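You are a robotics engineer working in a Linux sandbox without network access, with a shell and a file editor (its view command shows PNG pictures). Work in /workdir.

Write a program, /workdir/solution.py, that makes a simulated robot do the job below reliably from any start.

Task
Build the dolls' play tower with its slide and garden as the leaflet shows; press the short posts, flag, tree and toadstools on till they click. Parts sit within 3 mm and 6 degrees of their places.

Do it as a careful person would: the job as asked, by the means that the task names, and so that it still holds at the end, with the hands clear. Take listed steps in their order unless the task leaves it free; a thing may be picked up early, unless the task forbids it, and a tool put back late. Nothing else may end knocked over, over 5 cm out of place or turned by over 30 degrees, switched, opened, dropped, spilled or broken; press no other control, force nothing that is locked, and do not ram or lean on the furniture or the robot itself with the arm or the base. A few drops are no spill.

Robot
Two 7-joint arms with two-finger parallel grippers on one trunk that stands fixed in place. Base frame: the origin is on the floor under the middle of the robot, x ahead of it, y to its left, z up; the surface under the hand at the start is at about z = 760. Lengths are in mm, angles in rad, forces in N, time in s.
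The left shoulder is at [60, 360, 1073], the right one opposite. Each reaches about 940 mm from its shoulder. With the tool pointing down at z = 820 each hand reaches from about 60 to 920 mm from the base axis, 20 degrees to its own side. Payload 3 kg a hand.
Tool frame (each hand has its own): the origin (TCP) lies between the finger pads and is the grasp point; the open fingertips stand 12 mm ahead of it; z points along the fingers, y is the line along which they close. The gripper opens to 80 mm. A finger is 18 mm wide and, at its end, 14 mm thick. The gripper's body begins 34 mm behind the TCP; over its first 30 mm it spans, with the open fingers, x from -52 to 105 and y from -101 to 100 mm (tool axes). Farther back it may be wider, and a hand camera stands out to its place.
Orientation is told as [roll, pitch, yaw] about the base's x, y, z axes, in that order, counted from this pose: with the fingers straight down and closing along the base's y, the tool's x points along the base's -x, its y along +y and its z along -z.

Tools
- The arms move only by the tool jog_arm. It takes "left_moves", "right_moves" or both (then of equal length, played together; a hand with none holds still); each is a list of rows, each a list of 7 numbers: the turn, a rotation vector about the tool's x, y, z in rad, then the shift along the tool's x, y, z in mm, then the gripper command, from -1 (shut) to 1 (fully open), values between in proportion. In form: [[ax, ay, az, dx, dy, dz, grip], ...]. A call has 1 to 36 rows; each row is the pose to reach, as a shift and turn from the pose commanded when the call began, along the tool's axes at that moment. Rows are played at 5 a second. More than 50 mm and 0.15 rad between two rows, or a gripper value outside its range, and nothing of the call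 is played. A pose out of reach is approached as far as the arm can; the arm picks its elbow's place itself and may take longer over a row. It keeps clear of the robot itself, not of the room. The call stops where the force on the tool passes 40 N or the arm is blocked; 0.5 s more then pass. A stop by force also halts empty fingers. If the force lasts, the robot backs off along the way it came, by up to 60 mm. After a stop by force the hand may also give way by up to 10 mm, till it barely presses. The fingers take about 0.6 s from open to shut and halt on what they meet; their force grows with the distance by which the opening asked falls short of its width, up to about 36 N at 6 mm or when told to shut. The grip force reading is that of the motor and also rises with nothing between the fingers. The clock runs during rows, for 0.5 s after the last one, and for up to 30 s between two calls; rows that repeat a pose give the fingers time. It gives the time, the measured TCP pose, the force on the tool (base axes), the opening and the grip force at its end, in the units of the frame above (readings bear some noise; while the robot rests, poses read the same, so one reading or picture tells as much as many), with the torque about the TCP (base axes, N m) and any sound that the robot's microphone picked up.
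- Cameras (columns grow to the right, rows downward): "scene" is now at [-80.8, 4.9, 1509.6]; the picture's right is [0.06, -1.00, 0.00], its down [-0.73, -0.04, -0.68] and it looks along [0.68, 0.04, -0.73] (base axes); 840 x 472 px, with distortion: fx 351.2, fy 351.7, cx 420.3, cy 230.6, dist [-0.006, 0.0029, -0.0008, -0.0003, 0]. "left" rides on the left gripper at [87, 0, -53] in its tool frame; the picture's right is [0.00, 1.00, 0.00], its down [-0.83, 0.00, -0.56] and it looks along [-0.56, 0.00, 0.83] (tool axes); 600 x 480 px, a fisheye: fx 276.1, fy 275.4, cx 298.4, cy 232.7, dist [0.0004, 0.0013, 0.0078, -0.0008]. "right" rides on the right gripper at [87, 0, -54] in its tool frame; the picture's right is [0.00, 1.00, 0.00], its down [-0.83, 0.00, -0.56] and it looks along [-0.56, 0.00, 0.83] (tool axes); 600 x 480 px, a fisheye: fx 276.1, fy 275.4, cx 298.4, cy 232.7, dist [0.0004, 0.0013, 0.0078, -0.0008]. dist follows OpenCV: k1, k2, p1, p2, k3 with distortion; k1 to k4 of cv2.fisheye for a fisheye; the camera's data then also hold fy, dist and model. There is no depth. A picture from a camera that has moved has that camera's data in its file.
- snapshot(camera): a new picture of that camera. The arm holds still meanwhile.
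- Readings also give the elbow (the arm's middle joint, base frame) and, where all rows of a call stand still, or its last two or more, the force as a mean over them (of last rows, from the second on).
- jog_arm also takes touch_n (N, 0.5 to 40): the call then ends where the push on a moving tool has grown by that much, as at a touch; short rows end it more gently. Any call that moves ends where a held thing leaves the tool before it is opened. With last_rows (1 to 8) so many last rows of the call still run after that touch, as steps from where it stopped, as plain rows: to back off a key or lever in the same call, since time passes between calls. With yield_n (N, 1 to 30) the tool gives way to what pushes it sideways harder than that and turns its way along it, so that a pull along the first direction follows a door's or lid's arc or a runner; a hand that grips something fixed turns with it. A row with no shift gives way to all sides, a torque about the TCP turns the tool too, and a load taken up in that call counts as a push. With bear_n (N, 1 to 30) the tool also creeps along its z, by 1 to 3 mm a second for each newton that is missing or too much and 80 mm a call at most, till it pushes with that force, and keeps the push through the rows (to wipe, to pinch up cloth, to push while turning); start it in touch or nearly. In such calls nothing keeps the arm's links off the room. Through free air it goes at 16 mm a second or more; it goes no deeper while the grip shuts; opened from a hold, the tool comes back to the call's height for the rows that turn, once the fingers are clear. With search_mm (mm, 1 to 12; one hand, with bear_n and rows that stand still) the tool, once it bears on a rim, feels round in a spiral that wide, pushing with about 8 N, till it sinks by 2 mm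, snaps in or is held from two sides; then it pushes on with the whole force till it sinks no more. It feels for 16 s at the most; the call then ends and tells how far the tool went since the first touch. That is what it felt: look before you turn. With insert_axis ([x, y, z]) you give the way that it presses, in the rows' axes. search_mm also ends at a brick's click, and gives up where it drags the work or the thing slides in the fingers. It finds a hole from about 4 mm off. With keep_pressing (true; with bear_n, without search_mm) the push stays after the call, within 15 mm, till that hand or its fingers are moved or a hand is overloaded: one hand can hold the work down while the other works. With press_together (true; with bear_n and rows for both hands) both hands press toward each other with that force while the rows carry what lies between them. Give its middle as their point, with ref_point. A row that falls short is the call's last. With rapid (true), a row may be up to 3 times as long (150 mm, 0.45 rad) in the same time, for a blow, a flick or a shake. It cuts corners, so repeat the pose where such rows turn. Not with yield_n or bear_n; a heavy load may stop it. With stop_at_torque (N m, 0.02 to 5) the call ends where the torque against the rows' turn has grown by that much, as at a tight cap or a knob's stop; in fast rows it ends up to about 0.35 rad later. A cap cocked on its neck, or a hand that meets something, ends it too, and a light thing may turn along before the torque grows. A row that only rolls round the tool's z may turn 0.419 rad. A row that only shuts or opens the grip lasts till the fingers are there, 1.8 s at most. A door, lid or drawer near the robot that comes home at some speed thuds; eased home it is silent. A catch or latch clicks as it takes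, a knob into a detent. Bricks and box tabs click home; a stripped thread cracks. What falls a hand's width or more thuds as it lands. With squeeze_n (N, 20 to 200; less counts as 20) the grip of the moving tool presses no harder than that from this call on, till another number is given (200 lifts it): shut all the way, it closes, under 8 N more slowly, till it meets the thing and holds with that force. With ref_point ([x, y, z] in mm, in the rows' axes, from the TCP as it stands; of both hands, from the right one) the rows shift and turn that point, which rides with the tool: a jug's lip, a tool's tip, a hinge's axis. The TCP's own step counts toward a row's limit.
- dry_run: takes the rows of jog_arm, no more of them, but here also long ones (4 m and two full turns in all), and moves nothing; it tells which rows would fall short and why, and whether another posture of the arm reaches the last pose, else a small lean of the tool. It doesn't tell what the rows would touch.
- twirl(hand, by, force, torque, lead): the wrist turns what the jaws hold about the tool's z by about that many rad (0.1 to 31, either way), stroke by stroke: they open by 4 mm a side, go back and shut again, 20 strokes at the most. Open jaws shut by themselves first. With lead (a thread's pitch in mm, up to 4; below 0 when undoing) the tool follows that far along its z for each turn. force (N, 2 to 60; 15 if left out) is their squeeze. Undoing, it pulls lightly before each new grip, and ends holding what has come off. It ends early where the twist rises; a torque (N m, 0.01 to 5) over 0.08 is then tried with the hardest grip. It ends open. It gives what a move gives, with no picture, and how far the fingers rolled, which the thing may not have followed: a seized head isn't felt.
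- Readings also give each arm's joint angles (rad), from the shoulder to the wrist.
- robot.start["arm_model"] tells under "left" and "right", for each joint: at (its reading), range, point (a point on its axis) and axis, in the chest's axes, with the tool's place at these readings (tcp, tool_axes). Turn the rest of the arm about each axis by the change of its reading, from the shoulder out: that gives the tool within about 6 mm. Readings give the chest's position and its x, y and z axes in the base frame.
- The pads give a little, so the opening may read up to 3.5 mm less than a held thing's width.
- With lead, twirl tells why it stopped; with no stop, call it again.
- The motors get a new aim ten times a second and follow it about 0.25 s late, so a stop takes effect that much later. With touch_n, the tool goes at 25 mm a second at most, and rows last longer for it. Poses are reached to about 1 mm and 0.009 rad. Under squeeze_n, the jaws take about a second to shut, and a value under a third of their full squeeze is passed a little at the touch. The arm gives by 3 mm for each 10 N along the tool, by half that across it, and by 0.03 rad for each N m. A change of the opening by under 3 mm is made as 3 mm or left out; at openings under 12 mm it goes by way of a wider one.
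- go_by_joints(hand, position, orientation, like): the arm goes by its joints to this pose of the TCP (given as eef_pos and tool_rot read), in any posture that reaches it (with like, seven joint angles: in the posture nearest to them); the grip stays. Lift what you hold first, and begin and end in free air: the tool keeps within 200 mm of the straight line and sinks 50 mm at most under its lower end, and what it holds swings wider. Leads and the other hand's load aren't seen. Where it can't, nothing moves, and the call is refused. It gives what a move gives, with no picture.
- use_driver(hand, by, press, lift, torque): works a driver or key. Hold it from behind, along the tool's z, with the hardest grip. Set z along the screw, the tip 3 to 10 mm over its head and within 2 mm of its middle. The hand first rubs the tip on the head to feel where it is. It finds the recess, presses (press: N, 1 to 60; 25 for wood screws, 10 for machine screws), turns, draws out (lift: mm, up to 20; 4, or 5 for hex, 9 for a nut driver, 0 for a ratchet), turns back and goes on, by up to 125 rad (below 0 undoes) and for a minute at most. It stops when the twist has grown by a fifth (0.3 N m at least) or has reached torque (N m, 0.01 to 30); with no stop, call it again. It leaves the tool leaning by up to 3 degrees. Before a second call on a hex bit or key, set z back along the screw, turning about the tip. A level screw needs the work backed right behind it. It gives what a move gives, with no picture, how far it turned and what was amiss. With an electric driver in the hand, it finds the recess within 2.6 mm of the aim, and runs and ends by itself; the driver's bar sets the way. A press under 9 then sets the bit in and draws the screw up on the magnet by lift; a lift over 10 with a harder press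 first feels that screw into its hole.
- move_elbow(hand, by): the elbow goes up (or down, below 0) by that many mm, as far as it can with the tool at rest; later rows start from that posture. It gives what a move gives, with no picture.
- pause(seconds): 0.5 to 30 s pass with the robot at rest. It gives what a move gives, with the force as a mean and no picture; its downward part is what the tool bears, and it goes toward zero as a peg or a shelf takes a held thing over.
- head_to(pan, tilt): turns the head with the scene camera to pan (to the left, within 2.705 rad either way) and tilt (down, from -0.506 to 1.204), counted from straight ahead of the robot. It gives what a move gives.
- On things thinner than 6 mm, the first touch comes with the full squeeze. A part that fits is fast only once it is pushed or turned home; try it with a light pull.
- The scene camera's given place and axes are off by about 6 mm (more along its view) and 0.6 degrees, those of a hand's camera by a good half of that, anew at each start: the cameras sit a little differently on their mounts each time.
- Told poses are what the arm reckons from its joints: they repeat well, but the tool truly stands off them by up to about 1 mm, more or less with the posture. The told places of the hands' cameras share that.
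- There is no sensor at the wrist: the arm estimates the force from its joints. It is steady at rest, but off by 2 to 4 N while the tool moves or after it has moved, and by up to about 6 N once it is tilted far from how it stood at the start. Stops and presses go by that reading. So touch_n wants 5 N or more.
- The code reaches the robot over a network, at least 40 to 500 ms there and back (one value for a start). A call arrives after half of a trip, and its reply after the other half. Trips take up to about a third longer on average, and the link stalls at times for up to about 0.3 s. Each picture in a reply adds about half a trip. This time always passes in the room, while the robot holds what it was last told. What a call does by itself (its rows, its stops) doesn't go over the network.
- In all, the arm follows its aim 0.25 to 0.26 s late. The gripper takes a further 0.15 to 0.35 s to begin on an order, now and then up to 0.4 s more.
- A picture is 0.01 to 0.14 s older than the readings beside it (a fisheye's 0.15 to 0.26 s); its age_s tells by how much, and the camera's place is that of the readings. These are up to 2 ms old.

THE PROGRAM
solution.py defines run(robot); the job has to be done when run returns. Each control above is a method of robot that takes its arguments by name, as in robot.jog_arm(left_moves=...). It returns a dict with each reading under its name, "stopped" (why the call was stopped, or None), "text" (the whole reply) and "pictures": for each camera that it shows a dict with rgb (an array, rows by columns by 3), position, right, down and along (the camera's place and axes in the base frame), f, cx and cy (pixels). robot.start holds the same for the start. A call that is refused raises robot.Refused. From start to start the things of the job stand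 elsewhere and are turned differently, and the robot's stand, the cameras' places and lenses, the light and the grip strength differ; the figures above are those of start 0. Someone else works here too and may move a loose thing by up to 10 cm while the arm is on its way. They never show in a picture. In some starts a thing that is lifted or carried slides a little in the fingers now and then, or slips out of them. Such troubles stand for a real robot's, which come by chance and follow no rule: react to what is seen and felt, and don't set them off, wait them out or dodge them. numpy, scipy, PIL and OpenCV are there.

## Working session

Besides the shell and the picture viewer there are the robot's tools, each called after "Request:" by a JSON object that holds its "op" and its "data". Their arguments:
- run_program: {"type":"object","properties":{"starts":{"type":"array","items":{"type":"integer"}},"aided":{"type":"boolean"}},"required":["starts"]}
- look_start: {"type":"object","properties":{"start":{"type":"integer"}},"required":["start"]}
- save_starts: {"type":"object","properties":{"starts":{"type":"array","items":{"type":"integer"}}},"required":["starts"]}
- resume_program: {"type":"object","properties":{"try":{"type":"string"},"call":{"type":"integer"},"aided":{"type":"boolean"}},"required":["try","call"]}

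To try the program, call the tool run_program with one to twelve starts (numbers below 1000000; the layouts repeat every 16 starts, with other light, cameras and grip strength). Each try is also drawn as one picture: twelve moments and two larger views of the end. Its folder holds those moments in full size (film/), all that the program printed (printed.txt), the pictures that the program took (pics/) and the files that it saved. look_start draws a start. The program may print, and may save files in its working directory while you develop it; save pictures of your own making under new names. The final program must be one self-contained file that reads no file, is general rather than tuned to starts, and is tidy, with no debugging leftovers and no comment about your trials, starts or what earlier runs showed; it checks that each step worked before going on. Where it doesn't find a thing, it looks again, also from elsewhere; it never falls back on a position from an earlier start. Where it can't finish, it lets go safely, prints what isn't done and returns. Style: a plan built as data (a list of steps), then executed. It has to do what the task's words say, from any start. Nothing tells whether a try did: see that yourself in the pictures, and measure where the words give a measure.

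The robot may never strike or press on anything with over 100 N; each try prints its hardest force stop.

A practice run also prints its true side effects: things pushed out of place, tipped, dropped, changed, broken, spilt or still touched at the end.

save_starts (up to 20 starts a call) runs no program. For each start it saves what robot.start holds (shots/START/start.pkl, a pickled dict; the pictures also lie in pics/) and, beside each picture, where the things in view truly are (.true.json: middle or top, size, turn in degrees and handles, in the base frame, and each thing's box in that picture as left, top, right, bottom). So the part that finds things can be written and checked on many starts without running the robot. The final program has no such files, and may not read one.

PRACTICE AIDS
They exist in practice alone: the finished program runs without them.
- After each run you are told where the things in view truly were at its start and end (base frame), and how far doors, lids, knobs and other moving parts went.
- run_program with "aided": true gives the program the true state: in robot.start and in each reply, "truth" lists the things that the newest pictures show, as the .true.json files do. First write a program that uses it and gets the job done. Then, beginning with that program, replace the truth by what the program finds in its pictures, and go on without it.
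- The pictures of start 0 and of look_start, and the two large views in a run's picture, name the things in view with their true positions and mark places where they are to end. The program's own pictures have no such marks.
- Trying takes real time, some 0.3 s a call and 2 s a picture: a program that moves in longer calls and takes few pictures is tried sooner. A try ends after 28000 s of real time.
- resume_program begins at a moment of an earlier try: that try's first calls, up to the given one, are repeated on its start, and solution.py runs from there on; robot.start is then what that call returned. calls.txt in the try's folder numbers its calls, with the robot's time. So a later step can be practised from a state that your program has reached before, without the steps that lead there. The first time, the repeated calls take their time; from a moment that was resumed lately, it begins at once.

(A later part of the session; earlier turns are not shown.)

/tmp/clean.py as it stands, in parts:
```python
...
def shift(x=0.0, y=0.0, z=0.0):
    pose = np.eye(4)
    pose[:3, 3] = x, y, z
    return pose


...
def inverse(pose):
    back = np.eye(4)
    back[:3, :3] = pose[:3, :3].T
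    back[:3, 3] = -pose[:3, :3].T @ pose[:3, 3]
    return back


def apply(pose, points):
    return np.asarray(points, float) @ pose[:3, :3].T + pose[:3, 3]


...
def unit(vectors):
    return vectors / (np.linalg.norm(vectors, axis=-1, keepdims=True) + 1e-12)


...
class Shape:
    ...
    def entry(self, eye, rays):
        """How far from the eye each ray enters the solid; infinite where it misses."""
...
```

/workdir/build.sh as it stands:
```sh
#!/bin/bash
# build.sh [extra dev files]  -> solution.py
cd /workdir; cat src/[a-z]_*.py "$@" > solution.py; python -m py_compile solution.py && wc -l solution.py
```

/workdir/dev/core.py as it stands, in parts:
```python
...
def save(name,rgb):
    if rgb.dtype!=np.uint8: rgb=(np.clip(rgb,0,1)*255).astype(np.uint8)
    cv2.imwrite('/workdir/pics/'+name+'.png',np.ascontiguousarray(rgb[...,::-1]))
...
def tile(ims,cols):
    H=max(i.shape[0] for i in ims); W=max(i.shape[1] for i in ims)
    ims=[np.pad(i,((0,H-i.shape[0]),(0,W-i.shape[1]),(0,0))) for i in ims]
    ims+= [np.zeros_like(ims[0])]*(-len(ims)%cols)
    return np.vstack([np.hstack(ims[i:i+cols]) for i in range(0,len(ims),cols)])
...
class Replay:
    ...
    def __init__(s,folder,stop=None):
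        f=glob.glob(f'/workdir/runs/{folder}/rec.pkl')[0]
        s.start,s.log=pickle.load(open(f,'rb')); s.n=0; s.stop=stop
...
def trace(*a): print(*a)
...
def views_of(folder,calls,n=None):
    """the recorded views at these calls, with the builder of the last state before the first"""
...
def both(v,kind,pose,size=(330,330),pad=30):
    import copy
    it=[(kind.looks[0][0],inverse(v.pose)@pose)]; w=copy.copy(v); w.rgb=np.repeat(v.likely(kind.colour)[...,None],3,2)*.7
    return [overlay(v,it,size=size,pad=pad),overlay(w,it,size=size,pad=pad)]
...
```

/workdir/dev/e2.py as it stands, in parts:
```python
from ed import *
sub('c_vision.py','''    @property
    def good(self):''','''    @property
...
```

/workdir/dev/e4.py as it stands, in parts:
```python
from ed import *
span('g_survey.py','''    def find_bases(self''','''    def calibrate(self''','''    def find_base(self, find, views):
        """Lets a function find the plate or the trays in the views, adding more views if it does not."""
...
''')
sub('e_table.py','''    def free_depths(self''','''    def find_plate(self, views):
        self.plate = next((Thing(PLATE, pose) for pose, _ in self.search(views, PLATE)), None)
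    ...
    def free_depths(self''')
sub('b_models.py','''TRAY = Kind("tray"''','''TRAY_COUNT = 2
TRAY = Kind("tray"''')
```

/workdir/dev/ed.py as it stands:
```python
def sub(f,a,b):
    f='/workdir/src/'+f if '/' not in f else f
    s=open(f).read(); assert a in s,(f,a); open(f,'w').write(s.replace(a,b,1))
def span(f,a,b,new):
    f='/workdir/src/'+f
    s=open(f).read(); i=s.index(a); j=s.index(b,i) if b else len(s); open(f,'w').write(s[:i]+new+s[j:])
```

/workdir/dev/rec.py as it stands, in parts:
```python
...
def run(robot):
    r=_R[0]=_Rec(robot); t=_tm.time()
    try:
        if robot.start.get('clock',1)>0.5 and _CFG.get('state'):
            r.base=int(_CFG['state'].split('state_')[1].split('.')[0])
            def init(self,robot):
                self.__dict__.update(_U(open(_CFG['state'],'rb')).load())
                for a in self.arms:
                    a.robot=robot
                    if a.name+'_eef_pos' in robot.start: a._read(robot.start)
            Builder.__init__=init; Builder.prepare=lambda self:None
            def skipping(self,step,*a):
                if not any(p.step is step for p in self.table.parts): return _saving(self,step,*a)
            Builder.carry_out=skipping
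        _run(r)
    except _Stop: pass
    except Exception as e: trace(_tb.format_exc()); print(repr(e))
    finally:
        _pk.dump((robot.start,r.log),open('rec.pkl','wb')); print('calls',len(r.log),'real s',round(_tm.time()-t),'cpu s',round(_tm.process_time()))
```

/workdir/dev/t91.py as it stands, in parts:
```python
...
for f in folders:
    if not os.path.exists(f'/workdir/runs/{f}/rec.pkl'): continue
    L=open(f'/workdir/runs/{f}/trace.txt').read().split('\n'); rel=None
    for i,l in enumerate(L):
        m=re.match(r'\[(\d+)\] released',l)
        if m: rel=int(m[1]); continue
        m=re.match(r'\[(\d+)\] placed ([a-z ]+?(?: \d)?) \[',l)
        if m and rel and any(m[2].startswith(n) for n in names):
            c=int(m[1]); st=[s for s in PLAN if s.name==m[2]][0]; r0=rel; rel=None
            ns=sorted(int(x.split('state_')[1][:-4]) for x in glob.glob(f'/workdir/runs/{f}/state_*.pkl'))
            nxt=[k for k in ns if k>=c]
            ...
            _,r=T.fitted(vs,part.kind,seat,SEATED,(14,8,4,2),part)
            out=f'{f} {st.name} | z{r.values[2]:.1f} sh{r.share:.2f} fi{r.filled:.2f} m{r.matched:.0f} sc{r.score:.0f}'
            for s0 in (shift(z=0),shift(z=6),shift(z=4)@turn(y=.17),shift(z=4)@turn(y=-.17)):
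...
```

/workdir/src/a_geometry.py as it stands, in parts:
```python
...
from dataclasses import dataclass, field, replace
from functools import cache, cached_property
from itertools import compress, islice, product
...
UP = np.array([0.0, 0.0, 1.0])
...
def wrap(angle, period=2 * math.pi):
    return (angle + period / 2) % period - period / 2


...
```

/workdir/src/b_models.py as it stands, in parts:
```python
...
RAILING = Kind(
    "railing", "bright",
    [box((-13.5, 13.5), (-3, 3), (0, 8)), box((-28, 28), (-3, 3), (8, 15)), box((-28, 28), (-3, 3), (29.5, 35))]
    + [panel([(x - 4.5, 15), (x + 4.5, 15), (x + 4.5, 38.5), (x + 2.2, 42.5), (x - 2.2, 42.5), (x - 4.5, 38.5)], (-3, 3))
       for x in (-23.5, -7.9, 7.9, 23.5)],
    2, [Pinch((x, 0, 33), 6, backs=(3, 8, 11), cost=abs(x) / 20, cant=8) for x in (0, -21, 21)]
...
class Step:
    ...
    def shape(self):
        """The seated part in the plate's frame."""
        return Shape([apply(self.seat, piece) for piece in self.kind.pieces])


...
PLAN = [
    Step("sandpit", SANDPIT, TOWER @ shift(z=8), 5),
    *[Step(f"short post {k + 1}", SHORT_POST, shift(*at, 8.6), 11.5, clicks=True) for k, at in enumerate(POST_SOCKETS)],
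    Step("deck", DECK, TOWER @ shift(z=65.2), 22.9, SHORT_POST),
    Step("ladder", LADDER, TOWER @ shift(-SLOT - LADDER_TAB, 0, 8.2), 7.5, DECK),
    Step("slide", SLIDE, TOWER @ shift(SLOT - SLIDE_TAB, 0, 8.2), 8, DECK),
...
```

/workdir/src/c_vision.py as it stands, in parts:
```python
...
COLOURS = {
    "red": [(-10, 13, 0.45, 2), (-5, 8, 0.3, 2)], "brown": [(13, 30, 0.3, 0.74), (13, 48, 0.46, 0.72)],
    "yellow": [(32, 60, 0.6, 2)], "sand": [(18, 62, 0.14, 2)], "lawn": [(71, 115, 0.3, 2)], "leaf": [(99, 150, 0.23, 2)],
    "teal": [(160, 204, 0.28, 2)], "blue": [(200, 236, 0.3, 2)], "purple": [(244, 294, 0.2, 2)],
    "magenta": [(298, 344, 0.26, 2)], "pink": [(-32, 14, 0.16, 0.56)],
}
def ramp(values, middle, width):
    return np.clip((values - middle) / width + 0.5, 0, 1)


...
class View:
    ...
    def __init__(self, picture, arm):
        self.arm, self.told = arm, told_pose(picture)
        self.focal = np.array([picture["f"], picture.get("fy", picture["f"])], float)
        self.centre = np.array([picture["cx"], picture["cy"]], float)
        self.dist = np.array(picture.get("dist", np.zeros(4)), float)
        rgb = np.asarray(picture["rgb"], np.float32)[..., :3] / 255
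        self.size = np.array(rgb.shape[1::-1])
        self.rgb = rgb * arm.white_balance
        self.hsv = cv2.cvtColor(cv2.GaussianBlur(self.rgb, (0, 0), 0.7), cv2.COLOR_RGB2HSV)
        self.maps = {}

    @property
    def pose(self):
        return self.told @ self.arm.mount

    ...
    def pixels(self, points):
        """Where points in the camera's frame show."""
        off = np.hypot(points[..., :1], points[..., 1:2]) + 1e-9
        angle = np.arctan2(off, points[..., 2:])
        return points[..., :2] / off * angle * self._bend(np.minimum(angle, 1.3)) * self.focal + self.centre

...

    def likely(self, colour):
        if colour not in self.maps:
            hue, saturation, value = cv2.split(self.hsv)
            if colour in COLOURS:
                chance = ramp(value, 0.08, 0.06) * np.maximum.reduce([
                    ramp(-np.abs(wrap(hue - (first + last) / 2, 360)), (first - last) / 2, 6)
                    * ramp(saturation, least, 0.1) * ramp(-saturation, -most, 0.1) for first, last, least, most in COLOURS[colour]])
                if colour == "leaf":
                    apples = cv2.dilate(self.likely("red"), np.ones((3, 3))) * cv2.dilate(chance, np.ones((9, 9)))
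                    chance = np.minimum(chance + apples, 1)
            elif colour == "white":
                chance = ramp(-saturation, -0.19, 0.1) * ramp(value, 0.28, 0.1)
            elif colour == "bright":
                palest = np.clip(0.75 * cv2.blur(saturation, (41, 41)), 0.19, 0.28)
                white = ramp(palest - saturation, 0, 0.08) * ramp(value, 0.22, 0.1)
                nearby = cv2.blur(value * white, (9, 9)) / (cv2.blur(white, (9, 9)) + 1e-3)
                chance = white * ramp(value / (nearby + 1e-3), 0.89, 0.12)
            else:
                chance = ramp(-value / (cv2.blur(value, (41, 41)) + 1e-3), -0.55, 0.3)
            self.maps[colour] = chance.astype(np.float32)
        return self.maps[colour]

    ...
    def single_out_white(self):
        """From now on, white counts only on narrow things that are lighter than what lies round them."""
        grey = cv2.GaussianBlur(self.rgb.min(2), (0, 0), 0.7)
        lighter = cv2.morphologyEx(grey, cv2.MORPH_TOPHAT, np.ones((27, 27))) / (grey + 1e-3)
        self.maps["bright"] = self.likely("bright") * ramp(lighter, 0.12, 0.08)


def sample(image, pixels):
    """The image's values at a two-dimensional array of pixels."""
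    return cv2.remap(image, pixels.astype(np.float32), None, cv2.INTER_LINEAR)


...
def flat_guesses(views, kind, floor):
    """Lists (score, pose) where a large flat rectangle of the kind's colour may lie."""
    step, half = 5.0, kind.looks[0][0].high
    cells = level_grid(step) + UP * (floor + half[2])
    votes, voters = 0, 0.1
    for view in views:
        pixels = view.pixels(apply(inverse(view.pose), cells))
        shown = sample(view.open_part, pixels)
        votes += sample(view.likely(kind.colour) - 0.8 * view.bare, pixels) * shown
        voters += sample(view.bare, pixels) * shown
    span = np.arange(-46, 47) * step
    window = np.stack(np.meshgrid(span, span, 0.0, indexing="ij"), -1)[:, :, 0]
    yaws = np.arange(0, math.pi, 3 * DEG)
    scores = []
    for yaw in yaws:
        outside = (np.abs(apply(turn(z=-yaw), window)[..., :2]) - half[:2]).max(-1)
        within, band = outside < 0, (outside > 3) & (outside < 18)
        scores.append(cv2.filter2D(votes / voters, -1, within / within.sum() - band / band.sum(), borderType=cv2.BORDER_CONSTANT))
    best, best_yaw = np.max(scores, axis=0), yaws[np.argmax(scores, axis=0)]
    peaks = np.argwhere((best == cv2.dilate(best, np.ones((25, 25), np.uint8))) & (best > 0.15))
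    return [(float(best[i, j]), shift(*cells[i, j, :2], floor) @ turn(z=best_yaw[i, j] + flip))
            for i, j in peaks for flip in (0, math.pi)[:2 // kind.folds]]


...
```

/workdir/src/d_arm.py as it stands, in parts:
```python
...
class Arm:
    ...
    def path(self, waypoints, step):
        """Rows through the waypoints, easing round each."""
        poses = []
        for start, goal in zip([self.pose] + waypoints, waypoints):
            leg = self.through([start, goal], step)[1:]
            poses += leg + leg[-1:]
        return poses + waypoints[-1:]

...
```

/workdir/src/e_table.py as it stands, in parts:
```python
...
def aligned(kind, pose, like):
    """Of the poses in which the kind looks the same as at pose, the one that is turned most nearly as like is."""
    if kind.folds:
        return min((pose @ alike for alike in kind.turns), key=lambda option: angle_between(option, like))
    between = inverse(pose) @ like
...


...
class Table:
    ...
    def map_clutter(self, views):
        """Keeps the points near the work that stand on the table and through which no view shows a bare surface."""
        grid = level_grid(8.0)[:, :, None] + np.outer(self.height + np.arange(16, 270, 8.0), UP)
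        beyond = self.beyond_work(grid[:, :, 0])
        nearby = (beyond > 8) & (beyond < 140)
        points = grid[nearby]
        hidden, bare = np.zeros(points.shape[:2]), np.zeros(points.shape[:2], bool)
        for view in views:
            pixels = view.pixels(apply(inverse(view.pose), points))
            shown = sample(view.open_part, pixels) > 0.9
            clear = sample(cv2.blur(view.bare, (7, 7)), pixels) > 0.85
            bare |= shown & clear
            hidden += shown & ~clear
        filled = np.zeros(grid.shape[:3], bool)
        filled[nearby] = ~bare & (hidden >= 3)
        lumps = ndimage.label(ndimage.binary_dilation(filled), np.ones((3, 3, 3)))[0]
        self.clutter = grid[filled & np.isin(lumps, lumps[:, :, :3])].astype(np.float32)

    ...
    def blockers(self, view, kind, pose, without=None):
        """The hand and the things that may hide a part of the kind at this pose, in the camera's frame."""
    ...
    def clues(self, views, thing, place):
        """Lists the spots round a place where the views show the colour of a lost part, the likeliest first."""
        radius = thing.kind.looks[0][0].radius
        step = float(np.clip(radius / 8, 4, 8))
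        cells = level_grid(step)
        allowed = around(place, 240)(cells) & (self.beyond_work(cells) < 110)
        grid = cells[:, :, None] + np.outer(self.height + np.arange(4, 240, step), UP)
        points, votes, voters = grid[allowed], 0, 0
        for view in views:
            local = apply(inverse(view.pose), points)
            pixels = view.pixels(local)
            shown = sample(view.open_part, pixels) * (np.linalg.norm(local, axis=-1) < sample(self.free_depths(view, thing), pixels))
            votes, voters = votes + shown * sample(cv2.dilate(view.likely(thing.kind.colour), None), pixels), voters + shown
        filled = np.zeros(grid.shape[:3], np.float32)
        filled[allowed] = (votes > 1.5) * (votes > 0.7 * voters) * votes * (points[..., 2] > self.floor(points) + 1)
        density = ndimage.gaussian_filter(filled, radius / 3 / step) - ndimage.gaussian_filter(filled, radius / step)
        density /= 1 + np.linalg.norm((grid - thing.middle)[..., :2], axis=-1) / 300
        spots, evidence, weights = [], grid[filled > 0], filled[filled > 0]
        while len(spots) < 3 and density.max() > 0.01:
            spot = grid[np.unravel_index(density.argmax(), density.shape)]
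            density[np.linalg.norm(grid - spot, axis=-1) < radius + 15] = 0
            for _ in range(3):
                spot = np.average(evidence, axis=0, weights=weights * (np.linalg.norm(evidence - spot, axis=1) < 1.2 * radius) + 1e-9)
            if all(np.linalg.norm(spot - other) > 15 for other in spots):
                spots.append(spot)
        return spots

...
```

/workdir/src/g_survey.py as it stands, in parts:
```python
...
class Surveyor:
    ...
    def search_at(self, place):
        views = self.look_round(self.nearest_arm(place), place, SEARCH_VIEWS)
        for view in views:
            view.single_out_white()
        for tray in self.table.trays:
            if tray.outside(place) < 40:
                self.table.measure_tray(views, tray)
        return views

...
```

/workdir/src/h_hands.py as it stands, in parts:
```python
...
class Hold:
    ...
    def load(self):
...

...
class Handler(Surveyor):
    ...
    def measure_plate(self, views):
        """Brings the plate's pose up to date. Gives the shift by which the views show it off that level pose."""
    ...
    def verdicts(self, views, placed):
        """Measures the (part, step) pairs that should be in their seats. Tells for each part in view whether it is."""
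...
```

```bash
cd /workdir/dev; cat > t92.py <<'EOF'
from core import *
import re
import core; core.trace=lambda *a:None
folders=[os.path.basename(f) for p in sys.argv[1:] for f in sorted(glob.glob('/workdir/runs/'+p))]
ims=[]
def gap_profile(T,v,part,seat):
    eye=apply(inverse(seat),v.pose[:3,3]); d=unit(eye-[0,0,10])
    if abs(d[1])<0.25: return None
    out=[]
    for sx in (-1,1):
        P=np.array([[[sx*x,3*np.sign(d[1]),z] for x in (19,21,23,25)] for z in np.arange(5,17.1,.5)])
        L=apply(inverse(v.pose)@seat,P)
        free=np.ones(P.shape[:2],bool)
        for sh,po in T.blockers(v,part.kind,seat,part):
            bk=inverse(po); free&=(sh.entry(bk[:3,3],unit(L.reshape(-1,3))@bk[:3,:3].T)>np.linalg.norm(L,axis=-1).ravel()-1).reshape(free.shape)
        y=sample(v.likely('yellow'),v.pixels(L))
        out.append((y.mean(1).sum()*.5+4.75-8, free[8:].mean()))
    return d,out
for f in folders:
    if not os.path.exists(f'/workdir/runs/{f}/rec.pkl'): continue
    L=open(f'/workdir/runs/{f}/trace.txt').read().split('\n'); rel=None
    for i,l in enumerate(L):
        m=re.match(r'\[(\d+)\] released',l)
        if m: rel=int(m[1]); continue
        m=re.match(r'\[(\d+)\] placed ([a-z ]+?(?: \d)?) \[',l)
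        if m and rel and m[2].startswith('railing'):
            c=int(m[1]); st=[s for s in PLAN if s.name==m[2]][0]; r0=rel; rel=None
            ns=sorted(int(x.split('state_')[1][:-4]) for x in glob.glob(f'/workdir/runs/{f}/state_*.pkl'))
            nxt=[k for k in ns if k>=c]
            if not nxt: continue
            calls=[r0,c]+([c+2,c+4,c+6,c+8] if st.inspected and nxt[0]==c+8 else [])
            try: b,vs=views_of(f,calls,nxt[0])
            except Exception as e: print(f,'err',repr(e)[:60]); continue
            T=b.table; part=[p for p in T.parts if p.step is st]
            if not part: continue
            part=part[0]
            out=f'{f} {st.name}'
            for grp in (vs[:2],vs[2:]):
                if not grp: continue
                try: off=b.measure_plate(grp)
                except Trouble: continue
                seat=off@aligned(part.kind,T.seat(st),part.pose)
                out+=' ||'
                for v in grp:
                    g=gap_profile(T,v,part,seat)
                    if g: out+=f' ({g[0][1]:+.1f}) '+' '.join(f'{a:4.1f}'+('' if fr>.9 else '*') for a,fr in g[1])
            print(out,flush=True)
EOF
timeout 570 python t92.py '027_*' '026_*' '021_*'; cd ..; python - <<'EOF'
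import glob,pickle,numpy as np,re,os
from scipy.spatial.transform import Rotation as R
for f in sorted(glob.glob('runs/02*/rec.pkl')+glob.glob('runs/01[6-9]*/rec.pkl')):
    st,log=pickle.load(open(f,'rb')); tr=open(os.path.dirname(f)+'/trace.txt').read().split('\n')
    for i,(nm,k,rep) in enumerate(log):
        if 'search_mm' in k and not isinstance(rep,tuple):
            a='left' if 'left_moves' in k else 'right'
            prev=next(r for _,_,r in log[i-1::-1] if not isinstance(r,tuple) and a+'_tool_rot' in r)
            d=(R.from_euler('xyz',prev[a+'_tool_rot']).inv()*R.from_euler('xyz',rep[a+'_tool_rot'])).as_rotvec()
            what=[l for l in tr if re.match(r'\[(\d+)\] (==|=>)',l) and int(re.match(r'\[(\d+)',l)[1])<=i]
            print(f[5:-8],i+1,k['search_mm'],d.round(3),round(rep[a+'_eef_pos'][2]-prev[a+'_eef_pos'][2],1),what[-1][:50] if what else '')
EOF
```

```text
027_start52 railing 1 || (-0.5) -2.8 -2.0
027_start52 railing 2 || (-0.5) -2.2 -1.6
027_start55 railing 1 || (+0.5) -2.7 -1.9
027_start55 railing 2 || (+0.5) -2.3 -2.3
027_start58 railing 1 || (-0.5) -2.1 -2.4
027_start58 railing 2 || (-0.5) -1.0 -1.4 || (-0.8) -0.4 -0.8 (-0.5) -0.9 -1.3
027_start60 railing 1 || (+0.5) -2.4 -2.5
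027_start60 railing 2 || (+0.5) -2.8 -2.2
027_start64 railing 1 || (+0.4) -2.7 -2.7
027_start64 railing 2 || (+0.4) -3.2 -3.1 || (-0.6)  0.2 -0.3 (+0.3) -3.2 -3.2 (-0.3)  2.6  1.9
027_start68 railing 1 || (-0.5) -2.7 -2.9
027_start68 railing 2 || (-0.5) -2.8 -2.8
027_start78 railing 1 || (-0.5) -3.2 -3.1
027_start78 railing 2 || (-0.4) -2.3  3.6 || (-0.7)  0.5  5.3 (-0.5) -0.5  5.1
026_start49 railing 1 || (+0.5) -1.1 -2.0
026_start49 railing 2 || (+0.6) -2.5 -2.4
026_start50 railing 1 || (+0.5) -3.2 -3.2
026_start50 railing 2 || (+0.5) -3.2 -3.2 || (+0.3) -3.1 -3.2 (-0.3) -2.4 -1.4 (+0.7) -2.4 -2.9 (+0.3) -3.2 -3.2
026_start51 railing 1 || (+0.5) -1.0 -1.7
026_start51 railing 2 || (+0.5) -1.1 -1.4
026_start52 railing 1 || (-0.5) -2.4 -1.6
026_start52 railing 2 || (-0.4)  0.3  1.5
026_start53 railing 1 || (+0.5) -2.6 -2.0
026_start53 railing 2 || (+0.5) -1.9 -2.3
026_start54 railing 1 || (-0.5) -1.0 -0.7
026_start54 railing 2 || (-0.5)  0.4 -0.0 || (-0.8) -0.1 -0.5 (-0.5)  1.2  0.6
026_start57 railing 1 || (+0.5) -0.7 -0.8
026_start57 railing 2 || (+0.4) -2.6 -1.8
021_start39 railing 1 || (+0.4) -2.4 -2.5
021_start39 railing 2 || (-0.4) -3.2 -3.2
021_start40 railing 1 || (+0.5) -2.8 -2.6
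021_start40 railing 2 || (+0.5) -3.2 -3.2
021_start43 railing 1 || (+0.5) -2.3 -2.6
021_start43 railing 2 || (+0.4) -3.2 -3.2
021_start44 railing 1 || (+0.5) -2.5 -2.7
021_start44 railing 2 || (+0.5) -1.8 -2.1
021_start45 railing 1 || (-0.5)  2.4  2.2
021_start45 railing 2 || (+0.5) -1.7 -2.1
021_start47 railing 1 || (-0.5) -2.8 -3.2
021_start47 railing 2 || (-0.5) -2.8 -3.0
021_start48 railing 1 || (+0.5) -2.0 -2.6
021_start48 railing 2 || (+0.5) -3.1 -3.2
016_start5 673 6 [ 0.001 -0.007 -0.004] -7.8 [607] == toadstool toadstool 2 right 24 24 (0, 0, 
017_start1 489 6 [ 0.009 -0.003  0.001] -0.8 [425] == trunk trunk right 8 8 (0, 0, 42) 0.4
017_start22 590 6 [-0.002 -0.004  0.001] -7.6 [529] == toadstool toadstool 1 left 24 24 (0, 0, 1
017_start24 263 6 [-0.003  0.007 -0.008] -2.7 [199] == short post short post 4 left 24 72 (0, 0,
017_start25 546 6 [-0.002 -0.002  0.004] -1.7 [476] == tall post tall post 4 left 27 64 (0, 0, 4
018_start26 133 2 [ 0.    -0.004 -0.017] -7.6 [113] == short post short post 2 right 24 24 (0, 0
018_start26 343 2 [0.002 0.03  0.   ] -5.6 [322] == slide slide right 8 8 (-28, 0, 63) 1.8
018_start27 189 2 [ 0.002 -0.002 -0.004] -7.0 [168] == short post short post 4 left 0 0 (0, 0, 5
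018_start28 165 2 [-0.004 -0.007 -0.014] -7.1 [147] == short post short post 2 right 24 24 (0, 0
018_start28 301 2 [ 0.     0.009 -0.007] -7.4 [280] == slide slide right 21 16 (-34, -23.75, 69)
018_start30 311 2 [-0.002  0.019  0.002] -6.1 [290] == slide slide right 13 0 (-34, -23.75, 69) 
018_start30 364 2 [-0.    -0.002  0.   ] -6.3 [344] == railing railing 2 left 24 24 (0, 0, 33) 4
018_start31 333 2 [ 0.003 -0.005  0.014] -8.7 [312] == railing railing 1 left 16 16 (0, 0, 33) 2
018_start31 456 2 [ 0.     0.005 -0.014] -12.6 [436] == tall post tall post 3 left 0 0 (0, 0, 62)
018_start31 553 2 [-0.006 -0.002  0.   ] -8.9 [532] == trunk trunk right 8 8 (0, 0, 42) 0.3
019_start35 160 2 [-0.004  0.007 -0.   ] -8.1 [139] == short post short post 3 left 8 8 (0, 0, 5
019_start35 264 2 [-0.007  0.011 -0.019] -6.4 [242] == slide slide right 0 0 (-34, -23.75, 69) 5
019_start35 499 2 [-0.002 -0.005 -0.   ] -5.6 [479] == toadstool toadstool 1 right 24 24 (0, 0, 
019_start35 527 2 [ 0.001 -0.005 -0.   ] -6.0 [507] == toadstool toadstool 2 right 24 24 (0, 0, 
019_start42 281 2 [-0.002  0.003 -0.004] -8.6 [260] == railing railing 1 left 0 0 (0, 0, 33) 1.6
020_start20 379 2 [0.016 0.014 0.006] -6.2 [359] == slide slide right 15 16 (-28, 0, 63) 2.6
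020_start26 126 2 [-0.004 -0.005  0.002] -7.7 [106] == short post short post 1 right 8 8 (0, 0, 
020_start27 106 2 [ 0.007 -0.007  0.002] -7.4 [88] == short post short post 1 left 8 8 (0, 0, 50
020_start27 298 2 [-0.001 -0.012  0.   ] -7.1 [277] == slide slide left 0 0 (-28, 0, 63) 0.4
020_start28 279 2 [-0.004  0.016 -0.021] -6.7 [266] => slide 0.4
020_start28 591 2 [-0.001  0.001  0.007] -8.3 [571] == trunk trunk right 0 0 (0, 0, 42) 0.6
020_start28 698 2 [-0.001 -0.002  0.002] -6.6 [677] == toadstool toadstool 2 right 24 24 (0, 0, 
020_start30 290 2 [-0.005  0.018  0.004] -5.9 [269] == slide slide right 13 0 (-34, -23.75, 69) 
020_start30 560 2 [-0.009 -0.015 -0.009] -16.1 [546] => tall post 4 21.4
021_start39 485 2 [-0.013  0.001  0.001] -8.5 [460] == trunk trunk right 8 8 (0, 0, 42) 0.3
021_start39 534 2 [-0.015  0.007 -0.017] -5.7 [513] == toadstool toadstool 1 left 24 24 (0, 0, 1
021_start43 180 2 [-0.001  0.    -0.   ] -7.6 [159] == short post short post 4 left 0 0 (0, 0, 5
021_start43 395 2 [0.007 0.009 0.001] -12.0 [375] == tall post tall post 4 left 0 0 (0, 0, 62)
021_start43 450 2 [-0.012 -0.007  0.001] -9.4 [423] == trunk trunk right 8 8 (0, 0, 42) 1.0
021_start43 528 2 [ 0.009 -0.002 -0.001] -5.2 [475] == toadstool toadstool 1 right 24 24 (0, 0, 
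021_start44 106 2 [-0.002 -0.005  0.   ] -7.1 [87] == short post short post 1 right 0 0 (0, 0, 5
021_start44 344 2 [-0.005  0.028  0.009] -6.1 [332] => slide 0.3
021_start44 590 2 [ 0.004 -0.003  0.002] -7.0 [570] == toadstool toadstool 1 right 24 24 (0, 0, 
021_start44 618 2 [-0.005 -0.007  0.004] -6.0 [598] == toadstool toadstool 2 right 24 24 (0, 0, 
021_start47 457 2 [ 0.005 -0.011 -0.001] -8.5 [431] == trunk trunk right 8 8 (0, 0, 42) 0.3
021_start48 107 2 [-0.002  0.006 -0.019] -7.9 [85] == short post short post 1 left 8 8 (0, 0, 50
021_start48 135 2 [-0.002 -0.002 -0.   ] -9.2 [116] == short post short post 2 left 16 16 (0, 0,
021_start48 520 2 [-0.002 -0.007 -0.002] -6.5 [499] == toadstool toadstool 1 right 24 24 (0, 0, 
021_start48 546 2 [-0.005 -0.007  0.006] -5.9 [527] == toadstool toadstool 2 right 24 24 (0, 0, 
024_start43 62 2 [0.    0.002 0.   ] -7.0 
024_start43 143 2 [ 0.     0.002 -0.   ] -6.1 
026_start49 494 2 [-0.002 -0.004  0.   ] -8.3 [474] == trunk trunk right 8 8 (0, 0, 42) 0.4
026_start50 159 2 [-0.014 -0.002 -0.023] -8.8 [142] == short post short post 3 left 8 8 (0, 0, 5
026_start50 409 2 [-0.005 -0.001 -0.   ] -12.1 [389] == tall post tall post 4 left 0 0 (0, 0, 62)
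026_start50 585 2 [ 0.003  0.01  -0.002] -6.5 [555] == toadstool toadstool 2 left 24 24 (0, 0, 1
026_start51 132 2 [-0.    -0.006  0.   ] -7.3 [112] == short post short post 1 right 8 8 (0, 0, 
026_start51 207 2 [ 0.001  0.008 -0.   ] -7.2 [187] == short post short post 4 left 16 16 (0, 0,
026_start53 136 2 [0. 0. 0.] -7.4 [116] == short post short post 2 right 16 16 (0, 0
026_start53 455 2 [ 0.004  0.002 -0.001] -8.9 [434] == trunk trunk right 8 8 (0, 0, 42) 0.5
026_start53 503 2 [ 0.003 -0.002  0.004] -6.2 [482] == toadstool toadstool 1 right 24 24 (0, 0, 
026_start54 135 2 [-0.002  0.005 -0.014] -8.7 [115] == short post short post 1 right 8 8 (0, 0, 
026_start54 488 2 [-0.004  0.002  0.007] -8.8 [468] == trunk trunk right 8 8 (0, 0, 42) 0.2
026_start58 1262 2 [-0.004  0.013 -0.001] -8.5 [1241] == short post short post 1 left 48 48 (0, 0
026_start58 1312 2 [ 0.004 -0.     0.004] -8.8 [1291] == short post short post 3 left 40 40 (0, 0
027_start52 505 2 [ 0.004 -0.008 -0.002] -8.9 [485] == trunk trunk right 16 16 (0, 0, 42) 0.5
027_start55 567 2 [ 0.005 -0.    -0.004] -5.7 [544] == toadstool toadstool 1 left 24 24 (0, 0, 1
027_start60 272 2 [-0.005  0.028 -0.006] -5.8 [250] == slide slide right 21 16 (-34, -23.75, 69)
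027_start60 516 2 [-0.003 -0.006  0.002] -5.8 [497] == toadstool toadstool 1 right 24 24 (0, 0, 
027_start64 136 2 [ 0.001 -0.    -0.002] -7.1 [115] == short post short post 1 left 8 8 (0, 0, 5
027_start64 161 2 [ 0.004 -0.006  0.002] -7.2 [144] == short post short post 2 left 16 16 (0, 0,
027_start64 597 2 [-0.007 -0.003  0.001] -6.4 [558] == toadstool toadstool 2 right 24 24 (0, 0, 
027_start78 203 2 [ 0.005  0.002 -0.001] -7.1 [183] == short post short post 4 left 8 8 (0, 0, 5
027_start78 366 2 [-0.001 -0.065 -0.012] -6.5 [346] == railing railing 2 left 27 24 (-21, 0, 33)
027_start78 566 2 [-0.001 -0.007  0.002] -6.9 [545] == toadstool toadstool 1 left 24 24 (0, 0, 1
```

```bash
cd /workdir/dev; grep -n "\.bare\b\|\.hsv\|\.maps\|single_out_white" ../src/*.py; cat > e101.py <<'EOF'
from ed import *
sub('a_geometry.py','from functools import cache, cached_property','from functools import cache, cached_property, lru_cache')
sub('c_vision.py','''        self.hsv = cv2.cvtColor(cv2.GaussianBlur(self.rgb, (0, 0), 0.7), cv2.COLOR_RGB2HSV)
        self.maps = {}
''','''        self.narrow_white = False     # whether white counts only on narrow things that are lighter than what lies round them
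''')
span('c_vision.py','    def likely(self, colour):','def sample(','''    @lru_cache(maxsize=64)
    def likely(self, colour):
        """How likely each pixel has a colour; "bare" stands for those of the table, the trays and the plate."""
        if colour == "bare":
            return np.maximum.reduce([self.likely(one) for one in ("white", "sand", "lawn")])
        hue, saturation, value = cv2.split(cv2.cvtColor(cv2.GaussianBlur(self.rgb, (0, 0), 0.7), cv2.COLOR_RGB2HSV))
        if colour in COLOURS:
            chance = ramp(value, 0.08, 0.06) * np.maximum.reduce([
                ramp(-np.abs(wrap(hue - (first + last) / 2, 360)), (first - last) / 2, 6)
                * ramp(saturation, least, 0.1) * ramp(-saturation, -most, 0.1) for first, last, least, most in COLOURS[colour]])
            if colour == "leaf":
                apples = cv2.dilate(self.likely("red"), np.ones((3, 3))) * cv2.dilate(chance, np.ones((9, 9)))
                chance = np.minimum(chance + apples, 1)
        elif colour == "white":
            chance = ramp(-saturation, -0.19, 0.1) * ramp(value, 0.28, 0.1)
        elif colour == "bright":
            palest = np.clip(0.75 * cv2.blur(saturation, (41, 41)), 0.19, 0.28)
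            white = ramp(palest - saturation, 0, 0.08) * ramp(value, 0.22, 0.1)
            nearby = cv2.blur(value * white, (9, 9)) / (cv2.blur(white, (9, 9)) + 1e-3)
            chance = white * ramp(value / (nearby + 1e-3), 0.89, 0.12)
            if self.narrow_white:
                grey = cv2.GaussianBlur(self.rgb.min(2), (0, 0), 0.7)
                chance *= ramp(cv2.morphologyEx(grey, cv2.MORPH_TOPHAT, np.ones((27, 27))) / (grey + 1e-3), 0.12, 0.08)
        else:
            chance = ramp(-value / (cv2.blur(value, (41, 41)) + 1e-3), -0.55, 0.3)
        return chance.astype(np.float32)


''')
sub('c_vision.py','0.8 * view.bare,','0.8 * view.likely("bare"),')
sub('c_vision.py','sample(view.bare,','sample(view.likely("bare"),')
sub('e_table.py','cv2.blur(view.bare,','cv2.blur(view.likely("bare"),')
sub('g_survey.py','view.single_out_white()','view.narrow_white = True')
sub('e_table.py','''        grid = cells[:, :, None] + np.outer(self.height + np.arange(4, 240, step), UP)
''','''        if not allowed.any():
            return []
        cells, allowed = (array[np.ix_(allowed.any(1), allowed.any(0))] for array in (cells, allowed))
        grid = cells[:, :, None] + np.outer(self.height + np.arange(4, 240, step), UP)
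''')
EOF
python e101.py; grep -n "\.bare\b\|\.hsv\|\.maps\|single_out_white" ../src/*.py; timeout 560 python t93.py 027_start78
```

```text
../src/c_vision.py:43:        self.hsv = cv2.cvtColor(cv2.GaussianBlur(self.rgb, (0, 0), 0.7), cv2.COLOR_RGB2HSV)
../src/c_vision.py:44:        self.maps = {}
../src/c_vision.py:96:        if colour not in self.maps:
../src/c_vision.py:97:            hue, saturation, value = cv2.split(self.hsv)
../src/c_vision.py:114:            self.maps[colour] = chance.astype(np.float32)
../src/c_vision.py:115:        return self.maps[colour]
../src/c_vision.py:122:    def single_out_white(self):
../src/c_vision.py:126:        self.maps["bright"] = self.likely("bright") * ramp(lighter, 0.12, 0.08)
../src/c_vision.py:274:        votes += sample(view.likely(kind.colour) - 0.8 * view.bare, pixels) * shown
../src/c_vision.py:275:        voters += sample(view.bare, pixels) * shown
../src/e_table.py:127:            clear = sample(cv2.blur(view.bare, (7, 7)), pixels) > 0.85
../src/g_survey.py:169:            view.single_out_white()
import (93, 105)
rec (125, 125)
find_plate (188, 203) 2
calibrate (228, 228) 3
calibrate (268, 267) 4
find_trays (296, 316) 5
measure_tray (311, 316) 5
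measure_tray (324, 324) 5
take_stock (361, 361) 32
map_clutter (345, 369) 33
map_bare_spots (345, 369) 33
prepared (345, 369)
carry_out (397, 400) 41
carry_out (397, 400) 43
carry_out (341, 400) 45
carry_out (341, 400) 46
carry_out (341, 400) 48
deck: stopped in row 33 (left hand): the force on the tool changed by as much as was asked; the commanded pose now lies on the row's line, as far along as the tool got
deck: the arm fell short
replay diverged at 231 snapshot jog_arm
end (341, 400)
```

```bash
cd /workdir; sed -i 's/Builder.prepare=lambda self:None/Builder.prepare=lambda self:_CFG.get("inspect") and self.inspect()/' dev/rec.py; echo '{"state":"/workdir/runs/027_start78/state_381.pkl","until":"tall post 1","inspect":1}' > dev/cfg.json; ./build.sh dev/rec.py; cd dev; cat > t94.py <<'EOF'
from core import *
f='027_start78'
st=[s for s in PLAN if s.name=='railing 2'][0]
for calls in ([371,373],[375,377,379,381]):
    b,vs=views_of(f,calls,381); T=b.table; part=[p for p in T.parts if p.step is st][0]
    print(list(b.verdicts(vs,[(part,st)]).values()))
    p=T.perched(vs,part,part.pose,part.pose); print(apply(p,RAILING.solid.middle),part.middle)
ims=[both(v,RAILING,p,size=(380,380),pad=25)[0] for v in vs]
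save('v',tile(ims,4))
EOF
python t94.py
```

```text
2629 solution.py
plate [ 0.21 -0.16  0.06] [ 0.03 -0.02 -0.33] 0.79 1297
placed railing 2 [-0.46  0.17 -2.09] [-0.04 -0.57 -1.13] 0.67 0.91 248 plate [668.65  30.83 760.  ]
gaps [0.91 6.6 ]
[np.False_]
gaps [0.97 6.57]
[732.26  73.97 852.3 ] [732.36  70.96 847.25]
plate [-0.01  0.01 -0.17] [0.02 0.01 0.  ] 0.9 2746
placed railing 2 [-0.37  0.57  1.18] [-0.17  0.1  -0.97] 0.59 0.82 459 plate [668.43  30.99 760.  ]
gaps [3.61 8.2 ] [2.61 8.  ]
[np.False_]
gaps [3.48 8.04] [2.5  7.82]
[731.78  74.5  852.3 ] [731.9   71.5  847.25]
```

View /workdir/pics/v.png

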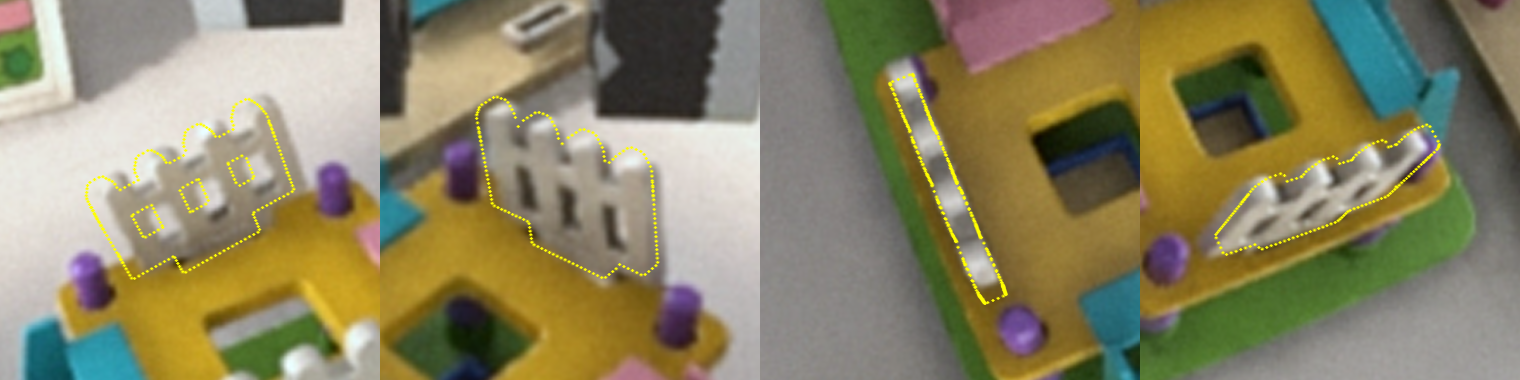

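Request:
{"op": "resume_program", "data": {"try": "027_start78", "call": 381}}

```text
start 78: the program ran to its end; ended at 1298 s after 48 calls; force stops 0; side effects: none; picture: runs/028_start78/film.png
truly, at the start (base frame, mm): tower lawn plate middle [672.0, 34.0, 770.0], turned -88.0 degrees; toy sandpit middle [805.0, -252.0, 773.0], turned -90.0 degrees; tall post middle [650.0, 354.0, 808.0], turned -90.0 degrees; tall post middle [650.0, 310.0, 808.0], turned -90.0 degrees; tall post middle [650.0, 266.0, 808.0], turned -90.0 degrees; tall post middle [650.0, 222.0, 808.0], turned -90.0 degrees; tower deck middle [738.0, 318.0, 776.0], turned -90.0 degrees; slide chute middle [895.0, -208.0, 804.0], turned -90.0 degrees; toy ladder middle [805.0, -162.0, 804.0], turned 90.0 degrees; toy railing middle [738.0, 224.0, 787.0], turned 0.0 degrees; toy railing middle [876.0, 224.0, 787.0], turned 0.0 degrees; tower roof middle [876.0, 316.0, 794.0], turned -90.0 degrees; short post middle [605.0, 354.0, 804.0], turned -90.0 degrees; short post middle [605.0, 310.0, 804.0], turned -90.0 degrees; short post middle [605.0, 266.0, 804.0], turned -90.0 degrees; short post middle [605.0, 222.0, 804.0], turned -90.0 degrees
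truly, at the end (base frame, mm): tower lawn plate middle [667.0, 31.0, 770.0], turned -88.0 degrees; toy sandpit middle [688.0, 70.0, 777.0], turned 3.0 degrees; tall post middle [650.0, 357.0, 808.0], turned -103.0 degrees; tall post middle [650.0, 312.0, 808.0], turned -92.0 degrees; tall post middle [649.0, 269.0, 808.0], turned -92.0 degrees; tall post middle [649.0, 225.0, 808.0], turned -93.0 degrees; tower deck middle [687.0, 70.0, 829.0], turned 92.0 degrees; slide chute middle [691.0, -31.0, 808.0], turned -87.0 degrees; toy ladder middle [684.0, 133.0, 808.0], turned 92.0 degrees; toy railing middle [729.0, 71.0, 847.0], turned 92.0 degrees; toy railing middle [644.0, 67.0, 847.0], turned 92.0 degrees; tower roof middle [876.0, 316.0, 794.0], turned -90.0 degrees; short post middle [726.0, 112.0, 809.0], turned -89.0 degrees; short post middle [729.0, 32.0, 809.0], turned -62.0 degrees; short post middle [649.0, 28.0, 809.0], turned -162.0 degrees; short post middle [646.0, 108.0, 809.0], turned -163.0 degrees
calls 48 real s 153 cpu s 8
```

```bash
cd /workdir; cut -c1-200 runs/028_start78/trace.txt; cat runs/028_start78/printed.txt
```

```text
[389] plate [-0.06 -0.03 -0.11] [ 0.01  0.01 -0.11] 0.9 2755
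[389] placed slide [-0.47  0.01  0.25] [-0.52 -0.15  0.12] 0.72 0.91 439 plate [668.37  30.95 760.  ]
[389] placed ladder [-0.44 -1.14 -0.38] [ 0.05 -0.14 -0.19] 0.8 0.98 617 plate [668.37  30.95 760.  ]
[389] placed railing 2 [-0.41  0.74  2.3 ] [-0.08  0.36 -1.  ] 0.56 0.82 447 plate [668.37  30.95 760.  ]
[389] gaps [3.66 8.6 ] [1.55 7.13]
[389] placed railing 1 [-0.83 -0.8   0.32] [ 0.16  0.3  -0.11] 0.76 0.88 524 plate [668.37  30.95 760.  ]
[389] gaps [0.94 0.66] [0. 0.] [3.1  1.96] [3.99 3.3 ]
[389] plate [ 0.   -0.01 -0.11] [ 0.01  0.01 -0.  ] 0.9 2754
[389] placed railing 2 [-0.42  0.77  2.32] [-0.08  0.38 -1.01] 0.56 0.82 448 plate [668.38  30.94 760.  ]
[389] gaps [3.65 8.6 ] [1.53 7.13]
[398] plate [-0.3   0.28  0.04] [-0.03 -0.01  0.1 ] 0.89 2487
[398] placed railing 2 [-0.18 -1.29  2.88] [-0.66 -0.86 -1.17] 0.37 0.85 293 plate [668.08  31.22 760.  ]
[398] gaps [0.66 6.62] [3.91 7.82] [4.96 9.16]
[398] gaps [0.65 6.66] [3.86 7.85] [4.97 9.26]
[398] state railing 2
[398] == railing railing 2 left 11 0 (0, 0, 33) 4.0
[402] part [ 0.38 -4.39  0.24 -0.   -0.   -0.01] 0.96 0.96 741
[407] hold [-0.8  0.  -0.3] [-0.   0.  -0.2] 0.98 1.00 269 
[407] plate [-0.68 -0.18  0.26] [-0.03  0.03  0.13] 0.93 746
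[407] host [ 0.65 -0.09 -0.06] [ 0.01  0.01 -0.31] 0.86 273
[407] off [ 1.51  0.19 56.11] 0.3
[409] hold [0.2 0.1 0.4] [-0.1 -0.1 -0.1] 0.95 1.00 276 [-1.7  0.1  1.1] [-0.1 -0.3 -0.1] 0.99 0.99 314 SLID
[409] plate [-0.04  0.14  0.35] [-0.04  0.04 -0.03] 0.89 1391
[409] host [ 0.7  -0.05  0.18] [-0.02 -0.04 -0.27] 0.81 472
[409] off [ 0.21  0.5  23.58] 0.5
[411] hold [-0.3 -0.   0.1] [-0.1 -0.1 -0. ] 0.98 1.00 311 
[411] plate [-0.07  0.05  0.35] [ 0.01  0.04 -0.05] 0.86 1306
[411] host [ 0.65 -0.08  0.23] [-0.05 -0.05 -0.22] 0.78 440
[411] off [ 0.12 -0.21 11.77] 0.1
[411] lined [ 0.12 -0.21 11.77] 0.1
[412] sunk [-0.22  1.42  6.77] [-1.1  1.5  2.3]
[415] sunk [-1.22  1.75  0.67] [-0.4  1.   1.5]
[419] released 0.97 0.95 376 0.36 0.40 231
[421] plate [-0.4  -0.3  -0.15] [ 0.03  0.01 -0.12] 0.87 1451
[421] placed railing 2 [-0.23  0.01 -2.19] [-0.22  0.2  -0.35] 0.78 0.87 428 plate [666.87  30.92 760.  ]
[421] gaps [0.16 0.26]
[429] plate [-0.03 -0.15  0.12] [-0.01  0.01  0.12] 0.9 2764
[429] placed slide [-0.3   0.15  0.25] [-0.44 -0.15  0.07] 0.73 0.92 448 plate [666.84  30.77 760.  ]
[429] placed ladder [-0.5  -1.33 -0.42] [ 0.03 -0.18 -0.06] 0.8 0.98 626 plate [666.84  30.77 760.  ]
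[429] placed railing 2 [-0.62  1.27 -5.51] [-0.49  0.49 -0.16] 0.5 0.83 327 plate [666.84  30.77 760.  ]
[429] gaps [1.65 1.52] [0.6  0.63]
[429] placed railing 1 [-0.3  -0.4   0.14] [-0.01  0.35 -0.06] 0.73 0.88 490 plate [666.84  30.77 760.  ]
[429] gaps [1.57 1.21] [0.   0.05] [1.2 0.7] [2.53 2.84]
calls 48 real s 153 cpu s 8
```

```bash
cd /workdir/dev; python - <<'EOF'
from ed import *
sub('b_models.py','[shift(-28 * side, 0, 8) @ turn','[shift(-25 * side, 0, 8) @ turn')
EOF
cd ..; echo '{"state":"/workdir/runs/027_start78/state_346.pkl","until":"tall post 1"}' > dev/cfg.json; ./build.sh dev/rec.py
```

```text
2629 solution.py
```

Request:
{"op": "resume_program", "data": {"try": "027_start78", "call": 346}}

```text
start 78: the program ran to its end; ended at 1185 s after 44 calls; force stops 0; side effects: none; picture: runs/029_start78/film.png
truly, at the start (base frame, mm): tower lawn plate middle [672.0, 34.0, 770.0], turned -88.0 degrees; toy sandpit middle [805.0, -252.0, 773.0], turned -90.0 degrees; tall post middle [650.0, 354.0, 808.0], turned -90.0 degrees; tall post middle [650.0, 310.0, 808.0], turned -90.0 degrees; tall post middle [650.0, 266.0, 808.0], turned -90.0 degrees; tall post middle [650.0, 222.0, 808.0], turned -90.0 degrees; tower deck middle [738.0, 318.0, 776.0], turned -90.0 degrees; slide chute middle [895.0, -208.0, 804.0], turned -90.0 degrees; toy ladder middle [805.0, -162.0, 804.0], turned 90.0 degrees; toy railing middle [738.0, 224.0, 787.0], turned 0.0 degrees; toy railing middle [876.0, 224.0, 787.0], turned 0.0 degrees; tower roof middle [876.0, 316.0, 794.0], turned -90.0 degrees; short post middle [605.0, 354.0, 804.0], turned -90.0 degrees; short post middle [605.0, 310.0, 804.0], turned -90.0 degrees; short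 post middle [605.0, 266.0, 804.0], turned -90.0 degrees; short post middle [605.0, 222.0, 804.0], turned -90.0 degrees
truly, at the end (base frame, mm): tower lawn plate middle [667.0, 30.0, 770.0], turned -88.0 degrees; toy sandpit middle [688.0, 69.0, 777.0], turned 2.0 degrees; tall post middle [650.0, 357.0, 808.0], turned -90.0 degrees; tall post middle [650.0, 313.0, 808.0], turned -90.0 degrees; tall post middle [650.0, 269.0, 808.0], turned -90.0 degrees; tall post middle [650.0, 225.0, 808.0], turned -90.0 degrees; tower deck middle [687.0, 69.0, 829.0], turned 92.0 degrees; slide chute middle [691.0, -32.0, 808.0], turned -88.0 degrees; toy ladder middle [684.0, 132.0, 808.0], turned 92.0 degrees; toy railing middle [730.0, 70.0, 847.0], turned 92.0 degrees; toy railing middle [643.0, 66.0, 847.0], turned 92.0 degrees; tower roof middle [876.0, 317.0, 794.0], turned -90.0 degrees; short post middle [725.0, 111.0, 809.0], turned -90.0 degrees; short post middle [729.0, 31.0, 809.0], turned -63.0 degrees; short post middle [649.0, 28.0, 809.0], turned -162.0 degrees; short post middle [645.0, 107.0, 809.0], turned -163.0 degrees
calls 44 real s 144 cpu s 6
```

```bash
cd /workdir; cut -c1-200 runs/029_start78/trace.txt; cat runs/029_start78/printed.txt
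```

```text
[346] state railing 2
[346] == railing railing 2 left 27 24 (-21, 0, 33) 5.3
[350] part [ 0.23 -0.34  0.02  0.    0.    0.01] 0.94 1.0 558
[355] hold [0.4 0.1 0.6] [ 0.  -0.2 -0.1] 1.00 1.00 112 
[355] plate [ 0.73 -0.45  0.03] [-0.05 -0.01  0.04] 0.9 676
[355] host [ 0.78 -0.31 -0.13] [ 0.06 -0.03 -0.2 ] 0.92 261
[355] off [-0.   -1.79 59.35] 0.2
[357] hold [0.3 0.  0.5] [ 0.  -0.1 -0.2] 0.95 1.00 115 
[357] plate [-0.09  0.37  0.13] [-0.03 -0.05  0.07] 0.87 1268
[357] host [ 1.02 -0.18 -0.06] [ 0.05 -0.02 -0.08] 0.84 467
[357] off [-0.35  0.5  21.56] 0.3
[359] hold [0.3 0.  0.5] [ 0.1 -0.1 -0.2] 0.93 0.98 112 
[359] plate [-0.23 -0.06  0.22] [-0.06 -0.03 -0.17] 0.85 1320
[359] host [ 1.2 -0.4 -0.1] [ 0.04 -0.02 -0.29] 0.88 469
[359] off [ 0.15  0.78 12.98] 0.3
[362] lined [ 0.25  0.25 11.84] 0.3
[363] sunk [0.65 0.25 6.34] [-1.9  0.4  2.4]
[365] sunk [0.42 0.75 5.77] [-1.3  1.   4.1]
[366] search 2 [-2.13 -0.21 -1.03] stopped in row 2 (left hand): it sank and bears again, or is held from two sides; the commanded pose is now the measured one
[367] sunk [-1.75 -0.11 -1.03] [-1.7  1.   1.6]
[371] released 0.99 0.99 263 0.67 0.84 218
[373] plate [-1.86 -1.26 -0.06] [ 0.   -0.01 -0.17] 0.86 1302
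[373] placed railing 2 [ 0.04  0.21 -1.24] [-0.05  0.2   0.04] 0.75 0.87 298 plate [666.74  29.78 760.  ]
[373] gaps [1.11 1.86]
[381] plate [-0.06  0.24  0.09] [-0.    0.02  0.19] 0.9 2753
[381] placed slide [-0.17 -0.07  0.18] [-0.51 -0.23 -0.07] 0.76 0.92 461 plate [666.68  30.02 760.  ]
[381] placed ladder [-0.35 -1.36 -0.65] [-0.2  -0.05 -0.01] 0.83 0.99 640 plate [666.68  30.02 760.  ]
[381] placed railing 2 [ 0.16  1.25 -6.14] [-0.47  0.46  0.4 ] 0.52 0.84 339 plate [666.68  30.02 760.  ]
[381] gaps [2.27 2.19] [1.37 1.72]
[381] placed railing 1 [-0.72 -0.6   0.05] [0.04 0.41 0.08] 0.75 0.89 513 plate [666.68  30.02 760.  ]
[381] gaps [0.63 0.63] [0.   0.01] [2.23 1.37] [4.05 3.28]
[381] plate [0.   0.   0.08] [-0.01  0.02 -0.  ] 0.9 2753
[381] placed railing 2 [ 0.16  1.16 -6.04] [-0.48  0.45  0.37] 0.51 0.85 336 plate [666.68  30.02 760.  ]
[381] gaps [2.27 2.19] [1.39 1.73]
[390] plate [-0.43  0.04  0.02] [ 0.   -0.04  0.03] 0.91 2524
[390] placed railing 2 [ 0.47 -1.76  0.32] [0.04 1.13 0.19] 0.66 0.93 478 plate [666.25  30.07 760.  ]
[390] gaps [1.12 1.52] [2.63 2.55] [1.67 1.63]
calls 44 real s 144 cpu s 6
```

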